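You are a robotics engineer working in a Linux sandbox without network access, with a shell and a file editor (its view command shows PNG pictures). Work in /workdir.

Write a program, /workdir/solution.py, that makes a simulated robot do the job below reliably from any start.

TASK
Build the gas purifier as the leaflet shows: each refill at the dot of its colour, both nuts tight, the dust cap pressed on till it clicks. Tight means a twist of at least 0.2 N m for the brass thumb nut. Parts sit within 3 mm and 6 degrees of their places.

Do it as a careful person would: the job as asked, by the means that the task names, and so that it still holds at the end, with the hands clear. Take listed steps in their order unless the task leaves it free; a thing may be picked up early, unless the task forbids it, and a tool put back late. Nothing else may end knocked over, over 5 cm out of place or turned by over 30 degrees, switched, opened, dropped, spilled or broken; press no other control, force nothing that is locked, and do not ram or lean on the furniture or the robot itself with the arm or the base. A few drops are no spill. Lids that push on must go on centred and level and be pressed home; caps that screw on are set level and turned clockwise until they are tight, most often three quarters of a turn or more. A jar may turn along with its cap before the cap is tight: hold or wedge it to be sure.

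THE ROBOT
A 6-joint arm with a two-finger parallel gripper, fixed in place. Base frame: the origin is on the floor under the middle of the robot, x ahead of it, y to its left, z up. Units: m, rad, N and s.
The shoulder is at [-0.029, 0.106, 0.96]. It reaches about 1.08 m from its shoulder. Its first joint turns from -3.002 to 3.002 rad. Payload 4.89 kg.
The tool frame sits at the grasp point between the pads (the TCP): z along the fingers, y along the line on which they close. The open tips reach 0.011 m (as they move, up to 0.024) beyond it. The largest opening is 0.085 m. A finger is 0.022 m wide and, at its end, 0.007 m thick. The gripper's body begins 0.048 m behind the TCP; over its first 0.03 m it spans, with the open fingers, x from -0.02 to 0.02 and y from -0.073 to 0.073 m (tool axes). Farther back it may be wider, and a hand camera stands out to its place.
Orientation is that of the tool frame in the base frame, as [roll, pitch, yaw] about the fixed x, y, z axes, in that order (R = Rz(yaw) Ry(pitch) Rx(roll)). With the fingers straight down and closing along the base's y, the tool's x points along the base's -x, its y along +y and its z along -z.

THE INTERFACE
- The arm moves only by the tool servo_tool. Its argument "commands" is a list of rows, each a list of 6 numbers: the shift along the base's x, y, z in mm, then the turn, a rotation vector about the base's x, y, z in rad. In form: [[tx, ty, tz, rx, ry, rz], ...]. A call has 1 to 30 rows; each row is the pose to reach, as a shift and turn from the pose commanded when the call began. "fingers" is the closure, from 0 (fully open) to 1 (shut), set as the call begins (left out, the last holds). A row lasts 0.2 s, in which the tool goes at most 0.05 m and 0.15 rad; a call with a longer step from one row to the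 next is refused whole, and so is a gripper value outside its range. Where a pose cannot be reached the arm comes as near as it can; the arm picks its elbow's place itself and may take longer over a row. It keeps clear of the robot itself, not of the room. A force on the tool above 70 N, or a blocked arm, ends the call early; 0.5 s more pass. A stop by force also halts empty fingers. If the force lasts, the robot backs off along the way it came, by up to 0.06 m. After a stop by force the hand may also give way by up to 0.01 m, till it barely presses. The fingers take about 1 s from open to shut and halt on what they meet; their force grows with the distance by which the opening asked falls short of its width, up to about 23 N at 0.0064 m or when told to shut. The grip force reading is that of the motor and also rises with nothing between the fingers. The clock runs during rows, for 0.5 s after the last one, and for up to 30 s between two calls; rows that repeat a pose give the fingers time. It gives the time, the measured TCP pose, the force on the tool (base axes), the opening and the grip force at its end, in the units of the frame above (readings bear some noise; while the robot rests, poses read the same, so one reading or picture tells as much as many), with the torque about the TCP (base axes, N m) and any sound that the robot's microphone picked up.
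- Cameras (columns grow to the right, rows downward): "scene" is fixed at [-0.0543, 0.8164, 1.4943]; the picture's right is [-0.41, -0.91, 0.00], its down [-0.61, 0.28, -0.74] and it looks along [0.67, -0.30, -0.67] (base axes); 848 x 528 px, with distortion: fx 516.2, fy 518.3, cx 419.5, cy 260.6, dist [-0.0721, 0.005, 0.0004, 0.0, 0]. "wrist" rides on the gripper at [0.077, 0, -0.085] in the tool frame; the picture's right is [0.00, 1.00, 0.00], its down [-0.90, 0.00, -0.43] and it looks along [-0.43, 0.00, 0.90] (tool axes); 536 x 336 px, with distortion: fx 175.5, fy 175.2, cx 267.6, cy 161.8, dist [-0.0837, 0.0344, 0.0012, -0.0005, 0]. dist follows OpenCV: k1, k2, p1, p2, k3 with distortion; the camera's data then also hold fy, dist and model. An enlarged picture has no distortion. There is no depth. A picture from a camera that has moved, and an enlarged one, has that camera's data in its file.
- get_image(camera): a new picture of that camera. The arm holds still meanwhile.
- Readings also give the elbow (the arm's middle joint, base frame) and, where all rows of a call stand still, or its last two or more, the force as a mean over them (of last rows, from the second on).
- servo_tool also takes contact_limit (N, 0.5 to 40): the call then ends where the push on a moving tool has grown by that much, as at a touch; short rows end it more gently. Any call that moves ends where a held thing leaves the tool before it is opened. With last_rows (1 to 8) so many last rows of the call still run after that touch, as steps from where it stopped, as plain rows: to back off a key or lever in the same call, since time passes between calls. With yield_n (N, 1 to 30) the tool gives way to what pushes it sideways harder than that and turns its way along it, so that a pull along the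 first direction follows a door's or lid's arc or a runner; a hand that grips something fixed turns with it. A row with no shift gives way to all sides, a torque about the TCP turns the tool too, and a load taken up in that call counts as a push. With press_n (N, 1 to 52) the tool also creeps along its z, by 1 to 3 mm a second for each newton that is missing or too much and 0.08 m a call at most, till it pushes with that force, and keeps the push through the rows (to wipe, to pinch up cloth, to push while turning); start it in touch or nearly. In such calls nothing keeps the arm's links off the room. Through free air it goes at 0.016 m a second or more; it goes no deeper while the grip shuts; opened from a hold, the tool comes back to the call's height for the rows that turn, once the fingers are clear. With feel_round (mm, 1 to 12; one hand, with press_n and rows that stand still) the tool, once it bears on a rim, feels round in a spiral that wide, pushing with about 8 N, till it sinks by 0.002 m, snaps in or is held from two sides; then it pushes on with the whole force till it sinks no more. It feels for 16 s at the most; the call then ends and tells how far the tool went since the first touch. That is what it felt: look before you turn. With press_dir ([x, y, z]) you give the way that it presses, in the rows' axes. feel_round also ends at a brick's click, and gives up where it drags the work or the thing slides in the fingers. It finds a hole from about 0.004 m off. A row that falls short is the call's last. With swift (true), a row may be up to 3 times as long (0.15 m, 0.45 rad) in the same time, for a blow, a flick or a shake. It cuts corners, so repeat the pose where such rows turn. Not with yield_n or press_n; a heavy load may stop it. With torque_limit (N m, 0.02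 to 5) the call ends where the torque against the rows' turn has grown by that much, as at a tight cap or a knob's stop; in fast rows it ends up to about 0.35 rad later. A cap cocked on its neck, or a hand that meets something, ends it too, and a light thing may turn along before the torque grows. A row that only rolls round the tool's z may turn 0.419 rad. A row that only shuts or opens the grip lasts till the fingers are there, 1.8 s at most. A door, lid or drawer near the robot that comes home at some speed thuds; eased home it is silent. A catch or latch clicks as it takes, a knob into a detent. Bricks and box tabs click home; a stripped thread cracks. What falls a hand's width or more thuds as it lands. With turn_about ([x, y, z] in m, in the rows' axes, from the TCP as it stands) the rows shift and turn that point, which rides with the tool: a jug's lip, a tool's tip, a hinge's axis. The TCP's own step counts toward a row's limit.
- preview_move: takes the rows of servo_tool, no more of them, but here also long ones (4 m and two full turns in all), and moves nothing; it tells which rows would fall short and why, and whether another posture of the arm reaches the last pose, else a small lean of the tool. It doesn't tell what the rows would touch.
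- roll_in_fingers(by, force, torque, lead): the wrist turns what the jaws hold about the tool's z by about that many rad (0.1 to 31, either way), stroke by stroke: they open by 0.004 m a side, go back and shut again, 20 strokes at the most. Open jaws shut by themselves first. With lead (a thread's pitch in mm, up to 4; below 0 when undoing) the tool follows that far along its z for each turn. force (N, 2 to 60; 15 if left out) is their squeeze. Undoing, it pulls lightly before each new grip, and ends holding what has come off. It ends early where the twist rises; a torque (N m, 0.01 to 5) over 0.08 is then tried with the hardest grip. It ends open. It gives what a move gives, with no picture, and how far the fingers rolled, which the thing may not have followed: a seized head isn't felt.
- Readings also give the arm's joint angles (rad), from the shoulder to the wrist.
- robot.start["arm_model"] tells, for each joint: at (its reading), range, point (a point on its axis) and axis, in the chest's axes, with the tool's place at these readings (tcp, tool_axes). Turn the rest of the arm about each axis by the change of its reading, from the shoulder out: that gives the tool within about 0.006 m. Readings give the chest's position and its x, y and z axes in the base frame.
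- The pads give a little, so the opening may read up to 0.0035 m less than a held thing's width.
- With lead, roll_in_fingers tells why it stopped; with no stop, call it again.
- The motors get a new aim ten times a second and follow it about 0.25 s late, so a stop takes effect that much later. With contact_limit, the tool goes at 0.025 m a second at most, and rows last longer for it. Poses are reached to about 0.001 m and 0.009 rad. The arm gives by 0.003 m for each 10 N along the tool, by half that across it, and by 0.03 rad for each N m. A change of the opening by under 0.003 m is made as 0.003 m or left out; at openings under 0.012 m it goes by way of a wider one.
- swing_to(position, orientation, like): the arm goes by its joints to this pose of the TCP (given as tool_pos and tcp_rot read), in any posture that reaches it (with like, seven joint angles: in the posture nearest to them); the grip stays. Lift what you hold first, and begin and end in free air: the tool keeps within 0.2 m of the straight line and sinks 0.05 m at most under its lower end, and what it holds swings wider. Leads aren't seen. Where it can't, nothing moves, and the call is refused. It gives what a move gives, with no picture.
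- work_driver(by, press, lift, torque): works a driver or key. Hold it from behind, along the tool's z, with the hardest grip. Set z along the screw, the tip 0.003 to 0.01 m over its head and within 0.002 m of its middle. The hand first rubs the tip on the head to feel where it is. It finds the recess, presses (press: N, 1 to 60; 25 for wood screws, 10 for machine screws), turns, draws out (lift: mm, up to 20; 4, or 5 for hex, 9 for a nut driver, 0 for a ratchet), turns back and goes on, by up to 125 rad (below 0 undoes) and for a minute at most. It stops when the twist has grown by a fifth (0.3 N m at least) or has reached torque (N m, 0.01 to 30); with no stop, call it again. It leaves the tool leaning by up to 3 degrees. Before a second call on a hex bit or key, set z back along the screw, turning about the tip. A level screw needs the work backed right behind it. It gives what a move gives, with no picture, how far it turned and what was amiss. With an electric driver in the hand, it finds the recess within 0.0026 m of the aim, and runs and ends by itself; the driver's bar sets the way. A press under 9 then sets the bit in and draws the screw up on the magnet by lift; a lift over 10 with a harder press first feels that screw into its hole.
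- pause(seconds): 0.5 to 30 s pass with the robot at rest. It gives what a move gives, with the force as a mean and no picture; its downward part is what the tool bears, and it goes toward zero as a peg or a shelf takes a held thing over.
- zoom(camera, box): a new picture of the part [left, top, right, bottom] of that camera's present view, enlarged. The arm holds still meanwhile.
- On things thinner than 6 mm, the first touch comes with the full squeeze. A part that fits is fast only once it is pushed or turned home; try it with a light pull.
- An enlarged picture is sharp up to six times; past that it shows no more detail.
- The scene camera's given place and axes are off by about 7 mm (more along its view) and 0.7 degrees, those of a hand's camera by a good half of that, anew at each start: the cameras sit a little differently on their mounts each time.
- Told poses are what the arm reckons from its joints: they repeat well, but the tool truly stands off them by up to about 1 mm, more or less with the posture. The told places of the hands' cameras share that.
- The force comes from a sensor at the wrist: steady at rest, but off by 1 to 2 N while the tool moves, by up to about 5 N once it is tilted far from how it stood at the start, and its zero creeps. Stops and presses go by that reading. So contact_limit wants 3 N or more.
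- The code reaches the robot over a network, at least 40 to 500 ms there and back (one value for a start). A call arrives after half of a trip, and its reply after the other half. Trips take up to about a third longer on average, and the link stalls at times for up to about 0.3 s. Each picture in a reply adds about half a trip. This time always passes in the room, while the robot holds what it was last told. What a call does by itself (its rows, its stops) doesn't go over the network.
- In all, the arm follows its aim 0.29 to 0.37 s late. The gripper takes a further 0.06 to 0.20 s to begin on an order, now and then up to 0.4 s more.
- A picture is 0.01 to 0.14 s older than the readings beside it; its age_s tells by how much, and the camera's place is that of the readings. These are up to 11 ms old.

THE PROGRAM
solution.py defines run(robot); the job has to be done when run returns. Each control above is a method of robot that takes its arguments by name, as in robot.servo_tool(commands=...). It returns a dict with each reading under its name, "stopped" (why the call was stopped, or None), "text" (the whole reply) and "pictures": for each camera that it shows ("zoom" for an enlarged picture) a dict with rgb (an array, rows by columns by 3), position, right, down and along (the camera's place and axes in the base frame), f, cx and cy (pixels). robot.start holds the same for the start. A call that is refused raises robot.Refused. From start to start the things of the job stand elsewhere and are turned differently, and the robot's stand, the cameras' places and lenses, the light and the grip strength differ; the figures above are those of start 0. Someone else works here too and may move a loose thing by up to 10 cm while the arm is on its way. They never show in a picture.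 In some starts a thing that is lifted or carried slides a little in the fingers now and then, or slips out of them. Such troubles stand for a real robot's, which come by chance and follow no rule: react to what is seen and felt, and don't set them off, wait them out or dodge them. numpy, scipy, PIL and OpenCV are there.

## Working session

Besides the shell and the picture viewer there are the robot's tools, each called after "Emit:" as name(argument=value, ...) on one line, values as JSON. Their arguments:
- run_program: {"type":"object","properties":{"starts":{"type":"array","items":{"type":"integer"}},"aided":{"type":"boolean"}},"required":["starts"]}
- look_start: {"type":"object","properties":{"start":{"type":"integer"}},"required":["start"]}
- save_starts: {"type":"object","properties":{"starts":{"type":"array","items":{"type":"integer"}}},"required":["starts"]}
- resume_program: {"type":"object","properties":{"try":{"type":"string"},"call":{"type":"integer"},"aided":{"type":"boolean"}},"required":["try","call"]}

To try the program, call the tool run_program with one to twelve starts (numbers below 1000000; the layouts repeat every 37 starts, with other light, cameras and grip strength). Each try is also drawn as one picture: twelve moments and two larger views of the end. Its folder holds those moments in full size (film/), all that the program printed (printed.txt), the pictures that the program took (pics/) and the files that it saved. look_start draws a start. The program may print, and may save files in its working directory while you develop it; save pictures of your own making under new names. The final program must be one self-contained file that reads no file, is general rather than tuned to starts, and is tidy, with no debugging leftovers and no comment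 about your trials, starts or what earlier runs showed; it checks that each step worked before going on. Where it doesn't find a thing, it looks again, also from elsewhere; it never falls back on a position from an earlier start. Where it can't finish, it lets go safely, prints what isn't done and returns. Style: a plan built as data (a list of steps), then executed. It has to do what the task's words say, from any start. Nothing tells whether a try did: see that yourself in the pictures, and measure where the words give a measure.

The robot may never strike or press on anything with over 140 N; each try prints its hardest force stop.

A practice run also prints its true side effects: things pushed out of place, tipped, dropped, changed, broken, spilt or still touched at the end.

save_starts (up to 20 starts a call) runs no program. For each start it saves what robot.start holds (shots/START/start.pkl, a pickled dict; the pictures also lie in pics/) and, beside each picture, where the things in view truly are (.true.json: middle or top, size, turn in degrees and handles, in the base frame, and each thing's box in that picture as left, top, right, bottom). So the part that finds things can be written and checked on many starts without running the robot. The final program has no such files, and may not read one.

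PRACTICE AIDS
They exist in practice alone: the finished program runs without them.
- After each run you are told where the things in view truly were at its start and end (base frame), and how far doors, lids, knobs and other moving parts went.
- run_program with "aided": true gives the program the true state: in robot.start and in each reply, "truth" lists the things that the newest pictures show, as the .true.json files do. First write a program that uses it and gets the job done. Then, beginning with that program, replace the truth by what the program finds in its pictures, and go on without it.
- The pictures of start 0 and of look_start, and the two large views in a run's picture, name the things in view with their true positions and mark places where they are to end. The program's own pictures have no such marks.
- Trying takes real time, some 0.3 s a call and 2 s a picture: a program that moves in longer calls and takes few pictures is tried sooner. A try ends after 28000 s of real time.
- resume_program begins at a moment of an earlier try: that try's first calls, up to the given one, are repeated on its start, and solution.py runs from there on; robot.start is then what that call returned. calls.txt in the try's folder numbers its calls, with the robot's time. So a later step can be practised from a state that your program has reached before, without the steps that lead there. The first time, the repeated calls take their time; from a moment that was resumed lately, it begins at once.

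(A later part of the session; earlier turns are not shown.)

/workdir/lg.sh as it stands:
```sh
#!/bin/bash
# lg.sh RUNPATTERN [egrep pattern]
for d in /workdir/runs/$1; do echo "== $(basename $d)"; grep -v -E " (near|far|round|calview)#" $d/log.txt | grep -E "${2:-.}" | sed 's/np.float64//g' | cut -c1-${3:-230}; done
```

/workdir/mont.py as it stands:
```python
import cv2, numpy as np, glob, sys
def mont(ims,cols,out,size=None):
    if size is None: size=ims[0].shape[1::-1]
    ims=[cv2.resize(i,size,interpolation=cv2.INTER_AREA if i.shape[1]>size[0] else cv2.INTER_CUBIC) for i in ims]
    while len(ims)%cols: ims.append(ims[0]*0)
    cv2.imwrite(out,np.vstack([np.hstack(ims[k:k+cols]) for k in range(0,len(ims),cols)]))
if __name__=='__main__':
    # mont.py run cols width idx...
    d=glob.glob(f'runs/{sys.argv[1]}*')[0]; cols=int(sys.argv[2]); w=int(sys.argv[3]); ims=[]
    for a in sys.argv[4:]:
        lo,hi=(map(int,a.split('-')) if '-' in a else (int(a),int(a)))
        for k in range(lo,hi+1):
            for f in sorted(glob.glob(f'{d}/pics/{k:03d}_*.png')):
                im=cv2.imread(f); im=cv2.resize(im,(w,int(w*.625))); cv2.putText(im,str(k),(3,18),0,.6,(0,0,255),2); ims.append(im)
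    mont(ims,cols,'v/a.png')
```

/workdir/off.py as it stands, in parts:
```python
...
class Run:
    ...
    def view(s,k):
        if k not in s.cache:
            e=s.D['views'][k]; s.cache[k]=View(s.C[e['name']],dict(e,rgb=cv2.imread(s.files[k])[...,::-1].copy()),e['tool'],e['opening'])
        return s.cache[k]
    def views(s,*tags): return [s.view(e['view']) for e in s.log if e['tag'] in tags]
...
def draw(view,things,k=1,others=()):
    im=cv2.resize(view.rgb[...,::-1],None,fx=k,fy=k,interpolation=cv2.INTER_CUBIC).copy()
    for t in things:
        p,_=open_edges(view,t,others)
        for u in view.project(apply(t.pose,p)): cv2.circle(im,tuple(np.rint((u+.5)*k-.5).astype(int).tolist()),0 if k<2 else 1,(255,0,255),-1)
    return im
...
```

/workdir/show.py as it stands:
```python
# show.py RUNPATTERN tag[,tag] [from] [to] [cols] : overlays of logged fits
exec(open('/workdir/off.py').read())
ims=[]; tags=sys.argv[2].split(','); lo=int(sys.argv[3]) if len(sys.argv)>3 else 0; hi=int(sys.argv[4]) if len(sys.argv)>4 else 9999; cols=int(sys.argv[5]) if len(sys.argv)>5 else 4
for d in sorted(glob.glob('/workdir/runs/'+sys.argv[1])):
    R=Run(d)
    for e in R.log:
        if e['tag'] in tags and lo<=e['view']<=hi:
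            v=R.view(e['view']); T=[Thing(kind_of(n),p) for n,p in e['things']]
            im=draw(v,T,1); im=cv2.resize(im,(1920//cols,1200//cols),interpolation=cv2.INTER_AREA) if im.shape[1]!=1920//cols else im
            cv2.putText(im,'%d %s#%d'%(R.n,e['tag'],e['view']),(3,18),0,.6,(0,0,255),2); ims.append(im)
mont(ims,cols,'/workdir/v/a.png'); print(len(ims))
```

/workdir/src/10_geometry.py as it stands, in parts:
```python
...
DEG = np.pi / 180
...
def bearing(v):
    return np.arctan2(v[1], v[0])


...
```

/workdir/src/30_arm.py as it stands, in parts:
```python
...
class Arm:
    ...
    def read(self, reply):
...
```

Emit:
run_program(starts=[2,4,7,16], aided=true)

```text
start 2: the program ran to its end; ended at 333 s after 219 calls; force stops 0; side effects: none; picture: runs/038_start2/film.png
truly, at the start (base frame, m): purifier base middle [0.656, 0.51, 0.838], turned -65.0 degrees; red seal ring middle [0.331, 0.699, 0.768], turned -45.0 degrees; bronze frit middle [0.38, 0.749, 0.768], turned -45.0 degrees; blue moisture refill middle [0.55, 0.706, 0.794], turned -45.0 degrees; clear sleeve middle [0.98, 0.431, 0.801], turned -121.0 degrees; sleeve head middle [0.802, 0.398, 0.772], turned -118.0 degrees; red seal ring middle [0.384, 0.646, 0.768], turned -45.0 degrees; bronze frit middle [0.433, 0.695, 0.768], turned -45.0 degrees; green oxygen refill middle [0.468, 0.822, 0.794], turned -36.0 degrees; clear sleeve middle [0.806, 0.541, 0.801], turned 76.0 degrees; sleeve head middle [0.859, 0.308, 0.772], turned -45.0 degrees; red seal ring middle [0.437, 0.593, 0.768], turned -45.0 degrees; bronze frit middle [0.486, 0.642, 0.768], turned -45.0 degrees; black hydrocarbon refill middle [0.509, 0.778, 0.794], turned 168.0 degrees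; clear sleeve middle [0.936, 0.32, 0.809], turned -101.0 degrees; sleeve head middle [0.912, 0.255, 0.772], turned -45.0 degrees
truly, at the end (base frame, m): purifier base middle [0.656, 0.51, 0.838], turned -65.0 degrees; red seal ring middle [0.251, 0.749, 0.752], turned -31.0 degrees; bronze frit middle [0.38, 0.749, 0.768], turned -45.0 degrees; blue moisture refill middle [0.55, 0.706, 0.794], turned -45.0 degrees; clear sleeve middle [0.98, 0.431, 0.801], turned -121.0 degrees; sleeve head middle [0.802, 0.398, 0.772], turned -118.0 degrees; red seal ring middle [0.663, 0.505, 0.779], turned -68.0 degrees; bronze frit middle [0.433, 0.695, 0.768], turned -45.0 degrees; green oxygen refill middle [0.468, 0.822, 0.794], turned -36.0 degrees; clear sleeve middle [0.806, 0.541, 0.801], turned 76.0 degrees; sleeve head middle [0.859, 0.308, 0.772], turned -45.0 degrees; red seal ring middle [0.637, 0.559, 0.779], turned -139.0 degrees; bronze frit middle [0.486, 0.642, 0.768], turned -45.0 degrees; black hydrocarbon refill middle [0.509, 0.778, 0.794], turned 168.0 degrees; clear sleeve middle [0.936, 0.32, 0.809], turned -101.0 degrees; sleeve head middle [0.912, 0.255, 0.772], turned -45.0 degrees

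start 4: the program ran to its end; ended at 239 s after 143 calls; force stops 0; side effects: none; picture: runs/038_start4/film.png
truly, at the start (base frame, m): purifier base middle [0.52, 0.537, 0.838], turned 68.0 degrees; red seal ring middle [0.214, 0.728, 0.768], turned -47.0 degrees; bronze frit middle [0.265, 0.776, 0.768], turned -47.0 degrees; blue moisture refill middle [0.472, 0.739, 0.794], turned 176.0 degrees; clear sleeve middle [0.735, 0.592, 0.801], turned 8.0 degrees; sleeve head middle [0.7, 0.396, 0.772], turned -45.0 degrees; red seal ring middle [0.266, 0.673, 0.768], turned -47.0 degrees; bronze frit middle [0.316, 0.722, 0.768], turned -47.0 degrees; green oxygen refill middle [0.29, 0.946, 0.786], turned 86.0 degrees; clear sleeve middle [0.902, 0.39, 0.801], turned 156.0 degrees; sleeve head middle [0.753, 0.343, 0.772], turned -45.0 degrees; red seal ring middle [0.317, 0.619, 0.768], turned -47.0 degrees; bronze frit middle [0.368, 0.667, 0.768], turned -47.0 degrees; black hydrocarbon refill middle [0.426, 0.813, 0.794], turned 161.0 degrees; clear sleeve middle [0.749, 0.481, 0.809], turned 126.0 degrees; sleeve head middle [0.806, 0.29, 0.772], turned -45.0 degrees
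truly, at the end (base frame, m): purifier base middle [0.52, 0.537, 0.838], turned 68.0 degrees; red seal ring middle [0.219, 0.722, 0.768], turned -63.0 degrees; bronze frit middle [0.265, 0.776, 0.768], turned -46.0 degrees; blue moisture refill middle [0.473, 0.739, 0.794], turned 176.0 degrees; clear sleeve middle [0.735, 0.592, 0.801], turned 8.0 degrees; sleeve head middle [0.7, 0.396, 0.772], turned -45.0 degrees; red seal ring middle [0.269, 0.67, 0.769], turned -49.0 degrees; bronze frit middle [0.317, 0.722, 0.768], turned -47.0 degrees; green oxygen refill middle [0.29, 0.946, 0.786], turned 86.0 degrees; clear sleeve middle [0.902, 0.39, 0.801], turned 156.0 degrees; sleeve head middle [0.753, 0.343, 0.772], turned -45.0 degrees; red seal ring middle [0.537, 0.554, 0.792], turned 15.0 degrees; bronze frit middle [0.368, 0.667, 0.768], turned -47.0 degrees; black hydrocarbon refill middle [0.426, 0.813, 0.794], turned 161.0 degrees; clear sleeve middle [0.749, 0.481, 0.809], turned 126.0 degrees; sleeve head middle [0.806, 0.29, 0.772], turned -45.0 degrees

start 7: the program ran to its end; ended at 221 s after 136 calls; force stops 0; side effects: none; picture: runs/038_start7/film.png
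truly, at the start (base frame, m): purifier base middle [0.534, 0.521, 0.838], turned -86.0 degrees; red seal ring middle [0.224, 0.73, 0.768], turned -42.0 degrees; bronze frit middle [0.271, 0.782, 0.768], turned -42.0 degrees; blue moisture refill middle [0.435, 0.827, 0.794], turned -4.0 degrees; clear sleeve middle [0.938, 0.247, 0.801], turned -9.0 degrees; sleeve head middle [0.747, 0.412, 0.772], turned -154.0 degrees; red seal ring middle [0.28, 0.68, 0.768], turned -42.0 degrees; bronze frit middle [0.327, 0.732, 0.768], turned -42.0 degrees; green oxygen refill middle [0.371, 0.84, 0.794], turned 47.0 degrees; clear sleeve middle [0.862, 0.463, 0.801], turned 7.0 degrees; sleeve head middle [0.726, 0.356, 0.772], turned 40.0 degrees; red seal ring middle [0.336, 0.63, 0.768], turned -42.0 degrees; bronze frit middle [0.383, 0.682, 0.768], turned -42.0 degrees; black hydrocarbon refill middle [0.387, 0.799, 0.794], turned -42.0 degrees; clear sleeve middle [0.947, 0.375, 0.801], turned 21.0 degrees; sleeve head middle [0.836, 0.32, 0.772], turned 170.0 degrees
truly, at the end (base frame, m): purifier base middle [0.534, 0.521, 0.838], turned -86.0 degrees; red seal ring middle [0.143, 0.793, 0.752], turned -23.0 degrees; bronze frit middle [0.271, 0.782, 0.768], turned -42.0 degrees; blue moisture refill middle [0.435, 0.827, 0.794], turned -4.0 degrees; clear sleeve middle [0.938, 0.247, 0.801], turned -9.0 degrees; red seal ring middle [0.287, 0.679, 0.768], turned -35.0 degrees; bronze frit middle [0.327, 0.732, 0.768], turned -42.0 degrees; green oxygen refill middle [0.371, 0.84, 0.794], turned 47.0 degrees; clear sleeve middle [0.862, 0.463, 0.801], turned 7.0 degrees; red seal ring middle [0.343, 0.627, 0.768], turned -43.0 degrees; bronze frit middle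 [0.383, 0.682, 0.768], turned -42.0 degrees; black hydrocarbon refill middle [0.387, 0.799, 0.794], turned -42.0 degrees; clear sleeve middle [0.947, 0.375, 0.801], turned 21.0 degrees; sleeve head middle [0.836, 0.32, 0.772], turned 170.0 degrees; teal clamp bar middle [0.711, 0.155, 0.762], turned -58.0 degrees; brass thumb nut middle [0.76, 0.244, 0.765], turned -45.0 degrees

start 16: the program ran to its end; ended at 247 s after 165 calls; force stops 0; side effects: none; picture: runs/038_start16/film.png
truly, at the start (base frame, m): purifier base middle [0.62, 0.51, 0.838], turned -106.0 degrees; red seal ring middle [0.316, 0.683, 0.768], turned -41.0 degrees; bronze frit middle [0.362, 0.736, 0.768], turned -41.0 degrees; blue moisture refill middle [0.529, 0.769, 0.794], turned 103.0 degrees; clear sleeve middle [0.838, 0.566, 0.801], turned -153.0 degrees; sleeve head middle [0.781, 0.377, 0.772], turned 167.0 degrees; red seal ring middle [0.373, 0.634, 0.768], turned -41.0 degrees; bronze frit middle [0.419, 0.687, 0.768], turned -41.0 degrees; green oxygen refill middle [0.427, 0.837, 0.794], turned 167.0 degrees; clear sleeve middle [0.91, 0.492, 0.801], turned -99.0 degrees; sleeve head middle [0.854, 0.297, 0.772], turned -41.0 degrees; red seal ring middle [0.43, 0.585, 0.768], turned -41.0 degrees; bronze frit middle [0.475, 0.638, 0.768], turned -41.0 degrees; black hydrocarbon refill middle [0.468, 0.804, 0.794], turned -39.0 degrees; clear sleeve middle [0.994, 0.411, 0.801], turned 41.0 degrees; sleeve head middle [0.911, 0.248, 0.772], turned -41.0 degrees
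truly, at the end (base frame, m): purifier base middle [0.62, 0.51, 0.838], turned -106.0 degrees; red seal ring middle [0.18, 0.709, 0.752], turned -24.0 degrees; bronze frit middle [0.362, 0.736, 0.768], turned -41.0 degrees; blue moisture refill middle [0.529, 0.769, 0.794], turned 103.0 degrees; clear sleeve middle [0.838, 0.566, 0.801], turned -153.0 degrees; sleeve head middle [0.781, 0.377, 0.772], turned 167.0 degrees; red seal ring middle [0.379, 0.632, 0.768], turned -28.0 degrees; bronze frit middle [0.419, 0.687, 0.768], turned -41.0 degrees; green oxygen refill middle [0.427, 0.837, 0.794], turned 167.0 degrees; clear sleeve middle [0.91, 0.492, 0.801], turned -99.0 degrees; sleeve head middle [0.854, 0.297, 0.772], turned -41.0 degrees; red seal ring middle [0.637, 0.559, 0.779], turned -167.0 degrees; bronze frit middle [0.475, 0.638, 0.768], turned -41.0 degrees; black hydrocarbon refill middle [0.468, 0.804, 0.794], turned -39.0 degrees; sleeve head middle [0.911, 0.248, 0.772], turned -41.0 degrees; teal clamp bar middle [0.776, 0.205, 0.772], turned -41.0 degrees
```

```bash
cd /workdir && ./lg.sh '038_*' 'RING|seek|down|grip|held|ring#|settle|hoop|drawn|tamp|TROUBLE|ERROR' 130; python3 show.py '038_*' held,over,ring 0 999 7
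```

```text
== 038_start16
  50.2 RING 0
  86.1 seek#22 seal ring 1.74 ((1.0), 0.74, True) [-0.09 0.37 0.29] 14.81 0.00
 104.6 seek#26 seal ring 1.62 ((1.0), 0.77, False) [4.55 -4.05 -0.24] 6.48 23.38
 112.5 down 0.00
 113.8 grip 11.30 26.00 [0.30 1.20 0.40]
 115.2 held#29 11.30
 131.1 ring#34 1.29 [-1.92 5.87 7.55] 22.11 -85.13
 131.1 settle -140.00 [np.float32(7.0239596), np.float32(5.497093)]
 138.8 hoop 37.90 0.10 [5.80 -0.34 0.47]
 140.3 drawn [0.90 0.76 0.47] [0.80 1.00 0.00]
 142.6 ring#36 1.21 [-1.09 1.68 8.64] 19.16 -96.57
 147.6 tamp 22 -1.24 [0.80 0.70 4.20]
 148.7 ring#38 1.81 [-0.46 0.30 -0.72] 1.16 -14.48
 155.1 tamp 30 -1.84 [0.00 0.50 3.30]
 157.6 ring#40 1.81 [-0.02 0.14 -0.78] 1.25 5.55
 157.6 RING 1
 168.8 seek#42 seal ring 1.76 ((1.0), 0.76, True) [-0.20 0.66 0.15] 14.76 0.00
 185.1 seek#46 seal ring 1.61 ((1.0), 0.76, False) [3.61 -4.63 -0.03] 6.42 23.80
 191.3 down 0.00
 192.6 grip 0.00 16.10 [-1.20 2.60 6.30]
 192.6 TROUBLE the fingers did not close on the seal ring
 195.9 RING 2
 202.1 seek#50 seal ring 1.79 ((1.0), 0.79, True) [-0.34 0.53 -0.01] 14.39 0.00
 219.3 seek#54 seal ring 1.59 ((1.0), 0.74, False) [5.31 -2.76 -0.18] 5.96 24.26
 225.8 down 0.00
 227.2 grip 5.50 23.70 [0.40 1.70 2.10]
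 228.5 held#57 5.30
 242.8 seek#59 seal ring 1.82 ((1.0), 0.82, True) [-2.92 1.55 -1.20] -1.20 0.00
 242.8 TROUBLE there is no room to grip the seal ring
== 038_start2
  51.3 RING 0
  88.5 seek#22 seal ring 1.68 ((1.0), 0.68, True) [0.20 0.26 0.31] 14.45 0.00
 107.6 seek#26 seal ring 1.46 ((1.0), 0.61, False) [4.66 -3.81 -0.08] 6.44 23.75
 114.2 down 0.00
 115.6 grip 10.80 40.50 [0.10 -0.40 0.30]
 116.9 held#29 10.80
 131.5 ring#34 1.39 [-5.68 4.39 7.16] 20.29 -119.98
 131.5 settle -40.00 [np.float32(7.0239596), np.float32(1.7152964)]
 142.0 hoop 39.60 10.40 [1.71 7.36 -0.79]
 143.8 drawn [0.11 2.66 -0.59] [0.70 0.70 0.60]
 146.2 ring#36 1.59 [-1.98 1.14 5.67] 25.51 -12.25
 151.3 tamp 22 2.81 [1.00 -0.40 1.50]
 154.1 tamp2 22 2.31 [0.00 -0.60 4.80]
 155.2 ring#38 1.08 [-1.35 0.21 7.31] 29.35 -9.93
 161.3 tamp 30 8.91 [1.20 -0.80 0.70]
 164.1 tamp2 30 8.31 [-0.10 -1.80 6.00]
 166.7 ring#40 1.04 [-1.59 0.69 7.73] 19.28 -53.19
 166.7 settle -40.00 [np.float32(7.023959), np.float32(5.4312077)]
 174.8 hoop 39.60 11.00 [0.28 1.19 0.15]
 176.0 drawn [0.28 1.19 0.15] [1.10 -0.80 1.40]
 178.4 ring#42 1.03 [-1.53 0.50 7.34] 28.28 -16.21
 183.6 tamp 22 -0.65 [0.80 -0.20 1.50]
 184.8 ring#44 1.77 [0.43 -0.61 -0.97] 0.82 11.96
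 191.5 tamp 30 -1.25 [-0.30 -0.70 4.70]
 194.1 ring#46 1.72 [0.31 -0.57 -1.01] 0.78 -5.19
 194.1 RING 1
 202.3 seek#48 seal ring 1.65 ((1.0), 0.65, True) [0.00 0.42 0.53] 14.51 0.00
 220.3 seek#52 seal ring 1.37 ((1.0), 0.53, False) [3.98 -4.03 -1.69] 6.09 19.29
 227.2 down 0.00
 228.5 grip 6.50 39.90 [0.30 0.20 2.50]
 229.9 held#55 6.50
 244.1 ring#60 1.75 [-6.34 -2.91 6.83] 27.48 -74.29
 244.1 settle -150.00 [np.float32(11.3142805), np.float32(10.669995)]
 254.5 hoop 40.10 9.80 [-4.92 4.21 -0.20]
 256.1 drawn [-2.12 1.71 0.00] [-0.20 0.30 0.30]
 258.5 ring#62 1.86 [-0.81 -0.35 5.90] 24.54 -163.12
 263.6 tamp 22 2.20 [1.10 -0.10 1.40]
 266.4 tamp2 22 -0.90 [-1.70 -0.10 6.00]
 267.6 ring#64 1.76 [-0.50 -0.18 6.73] 20.97 166.91
 274.5 tamp 30 -1.20 [1.10 0.50 1.90]
 276.9 ring#66 1.82 [0.18 0.03 -0.73] 1.26 3.99
 276.9 RING 2
 287.0 seek#68 seal ring 1.57 ((1.0), 0.57, True) [0.34 0.61 0.30] 14.67 0.00
 305.1 seek#72 seal ring 1.44 ((1.0), 0.59, False) [5.14 -2.99 0.30] 6.67 24.37
 311.8 down 0.00
 313.4 grip 5.50 39.10 [0.70 0.50 2.20]
 314.7 held#75 5.50
 327.5 seek#77 seal ring 1.54 ((1.0), 0.54, True) [-4.62 1.28 -1.62] -1.62 0.00
 327.5 TROUBLE there is no room to grip the seal ring
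== 038_start4
  57.8 RING 0
  94.7 seek#22 seal ring 1.75 ((1.0), 0.75, True) [-0.44 0.60 -0.23] 14.52 0.00
 116.4 seek#26 seal ring 1.58 ((1.0), 0.73, False) [5.38 -3.48 -0.61] 5.90 24.30
 125.3 down 0.00
 126.8 grip 9.50 25.30 [0.60 -0.20 -0.20]
 128.3 held#29 9.50
 133.2 TROUBLE there is no room for the hand at the seat
 136.7 RING 1
 143.7 seek#32 seal ring 1.73 ((1.0), 0.73, True) [-0.63 0.30 -0.35] 14.86 0.00
 163.4 seek#36 seal ring 1.64 ((1.0), 0.79, False) [5.74 -3.03 -0.90] 5.46 24.67
 173.9 down 0.00
 175.6 grip 10.10 25.40 [1.60 -0.20 1.60]
 177.1 held#39 9.50
 194.6 ring#46 0.22 [-2.58 3.46 7.47] 19.39 -130.81
 194.6 TROUBLE the seal ring has not landed on its boss
 199.6 RING 2
 207.6 seek#48 seal ring 1.75 ((1.0), 0.75, True) [-0.54 0.17 -0.42] 14.28 0.00
 226.6 seek#52 seal ring 1.62 ((1.0), 0.77, False) [5.46 -2.80 0.12] 6.53 23.72
 234.2 down 0.00
 235.7 grip 0.00 16.40 [-2.20 0.70 5.00]
 235.7 TROUBLE the fingers did not close on the seal ring
== 038_start7
  55.8 RING 0
  92.4 seek#22 seal ring 1.80 ((1.0), 0.8, True) [-0.33 0.72 -0.02] 14.52 0.00
 113.2 seek#26 seal ring 1.61 ((1.0), 0.76, False) [3.82 -4.83 0.19] 7.26 21.71
 121.0 down 3.26
 123.9 grip 0.00 18.80 [-0.20 0.10 2.50]
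 123.9 TROUBLE the fingers did not close on the seal ring
 127.1 RING 1
 133.4 seek#30 seal ring 1.79 ((1.0), 0.79, True) [-0.46 0.73 0.54] 14.61 0.00
 151.7 seek#34 seal ring 1.56 ((1.0), 0.71, False) [4.51 -3.48 0.61] 7.74 21.31
 158.7 down 0.00
 160.2 grip 5.60 26.80 [0.00 -1.30 1.60]
 161.4 TROUBLE stopped in row 3: the held thing left the tool; the commanded pose is now the measured one
 164.4 RING 2
 171.3 seek#38 seal ring 1.79 ((1.0), 0.79, True) [-0.40 0.59 0.71] 14.28 0.00
 190.0 seek#42 seal ring 1.64 ((1.0), 0.79, False) [5.82 -2.81 -0.06] 6.31 23.43
 197.0 down 0.00
 198.4 grip 5.20 26.30 [-0.90 0.10 0.10]
 199.8 held#45 5.20
 216.3 seek#47 seal ring 1.73 ((1.0), 0.73, True) [-2.86 -0.54 -1.26] -1.26 0.00
 216.3 TROUBLE there is no room to grip the seal ring
28
```

View /workdir/v/a.png

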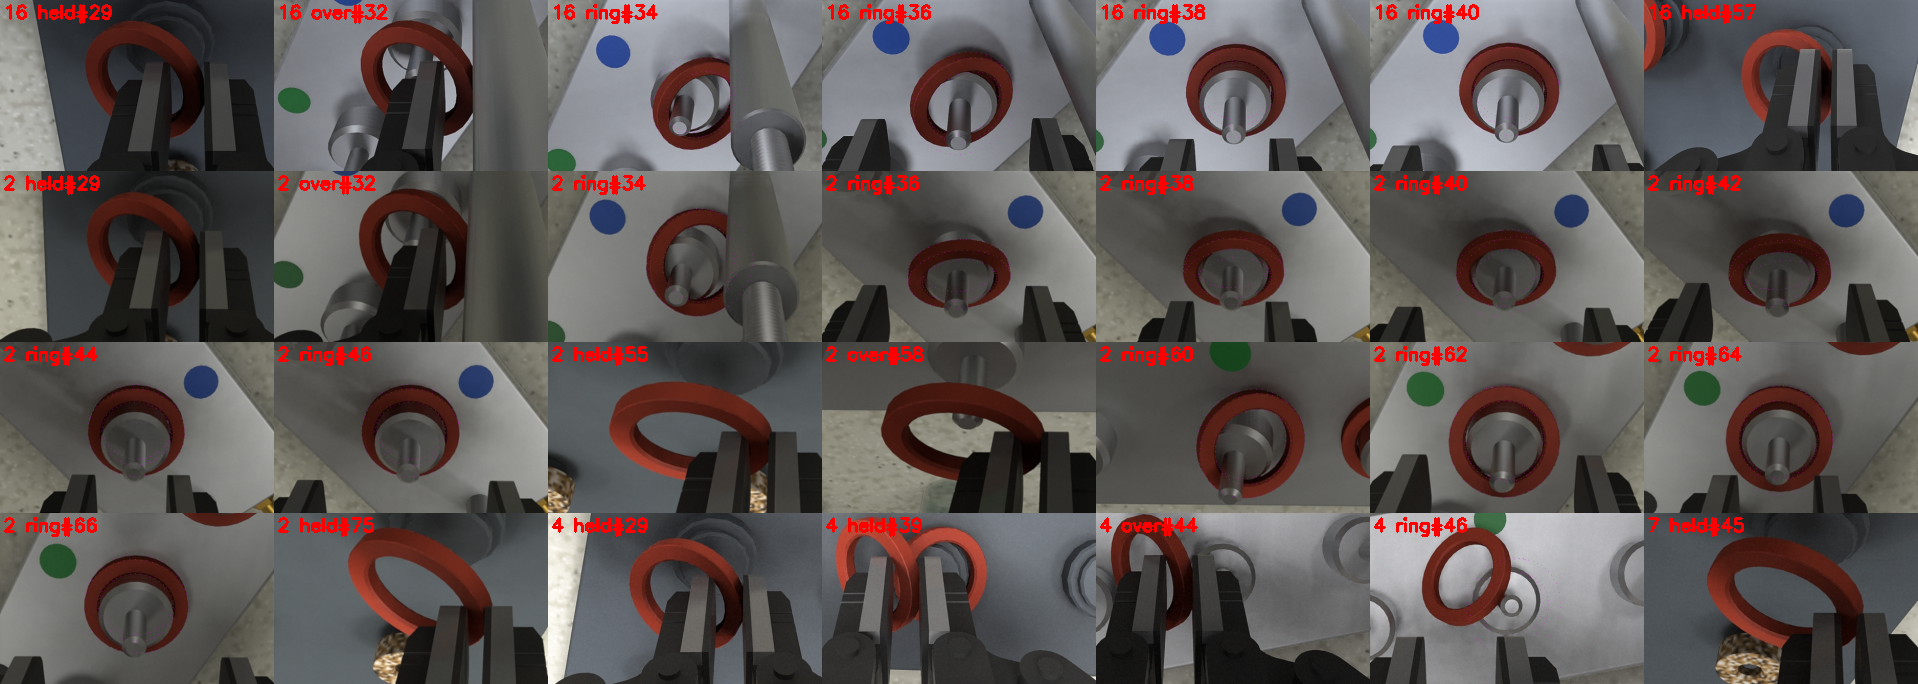

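```bash
cd /workdir
grep -h " cal#" runs/03[1-8]_*/log.txt | awk '{print $4}' | sort -n | tr '\n' ' '; python3 - <<'E'
exec(open('/workdir/off.py').read())
ims=[]
R=Run('038_start7')
for k in (26,27,28): ims.append(cv2.resize(draw(R.view(k),[]),(640,400)))
R=Run('038_start4')
for k in (47,48): ims.append(cv2.resize(draw(R.view(k),[]),(640,400)))
v=R.views('near')[0]; ims.append(cv2.resize(draw(R.views('near')[1],[]),(640,400)))
mont(ims,3,'v/a.png')
# yaw of wall grip against cocking, and opening
for d in sorted(glob.glob('/workdir/runs/037_*')):
    R=Run(d); last=None
    for e in R.log:
        t=R.D['views'][e['view']]
        if e['tag']=='cock': last=bearing(t['tool'][:3,0])
        if e['tag']=='shut': print(R.n,round(((bearing(t['tool'][:3,0])-last)/DEG+15)%30-15),round(t['opening']*1e3,1))
E
```

```text
749.77 749.89 750.02 750.05 750.11 750.14 750.15 750.34 750.40 750.40 750.42 750.44 750.46 750.50 750.56 750.58 750.77 751.00 751.05 751.14 751.16 751.21 751.34 751.52 751.59 751.61 751.69 751.69 751.72 751.73 751.73 751.86 1 -3 10.8
1 12 10.1
1 -1 10.1
12 -4 10.8
12 3 11.2
12 4 10.4
12 -10 9.6
2 -5 10.8
2 -11 10.8
2 1 0.0
7 -4 10.4
7 -3 10.4
7 -4 9.9
```

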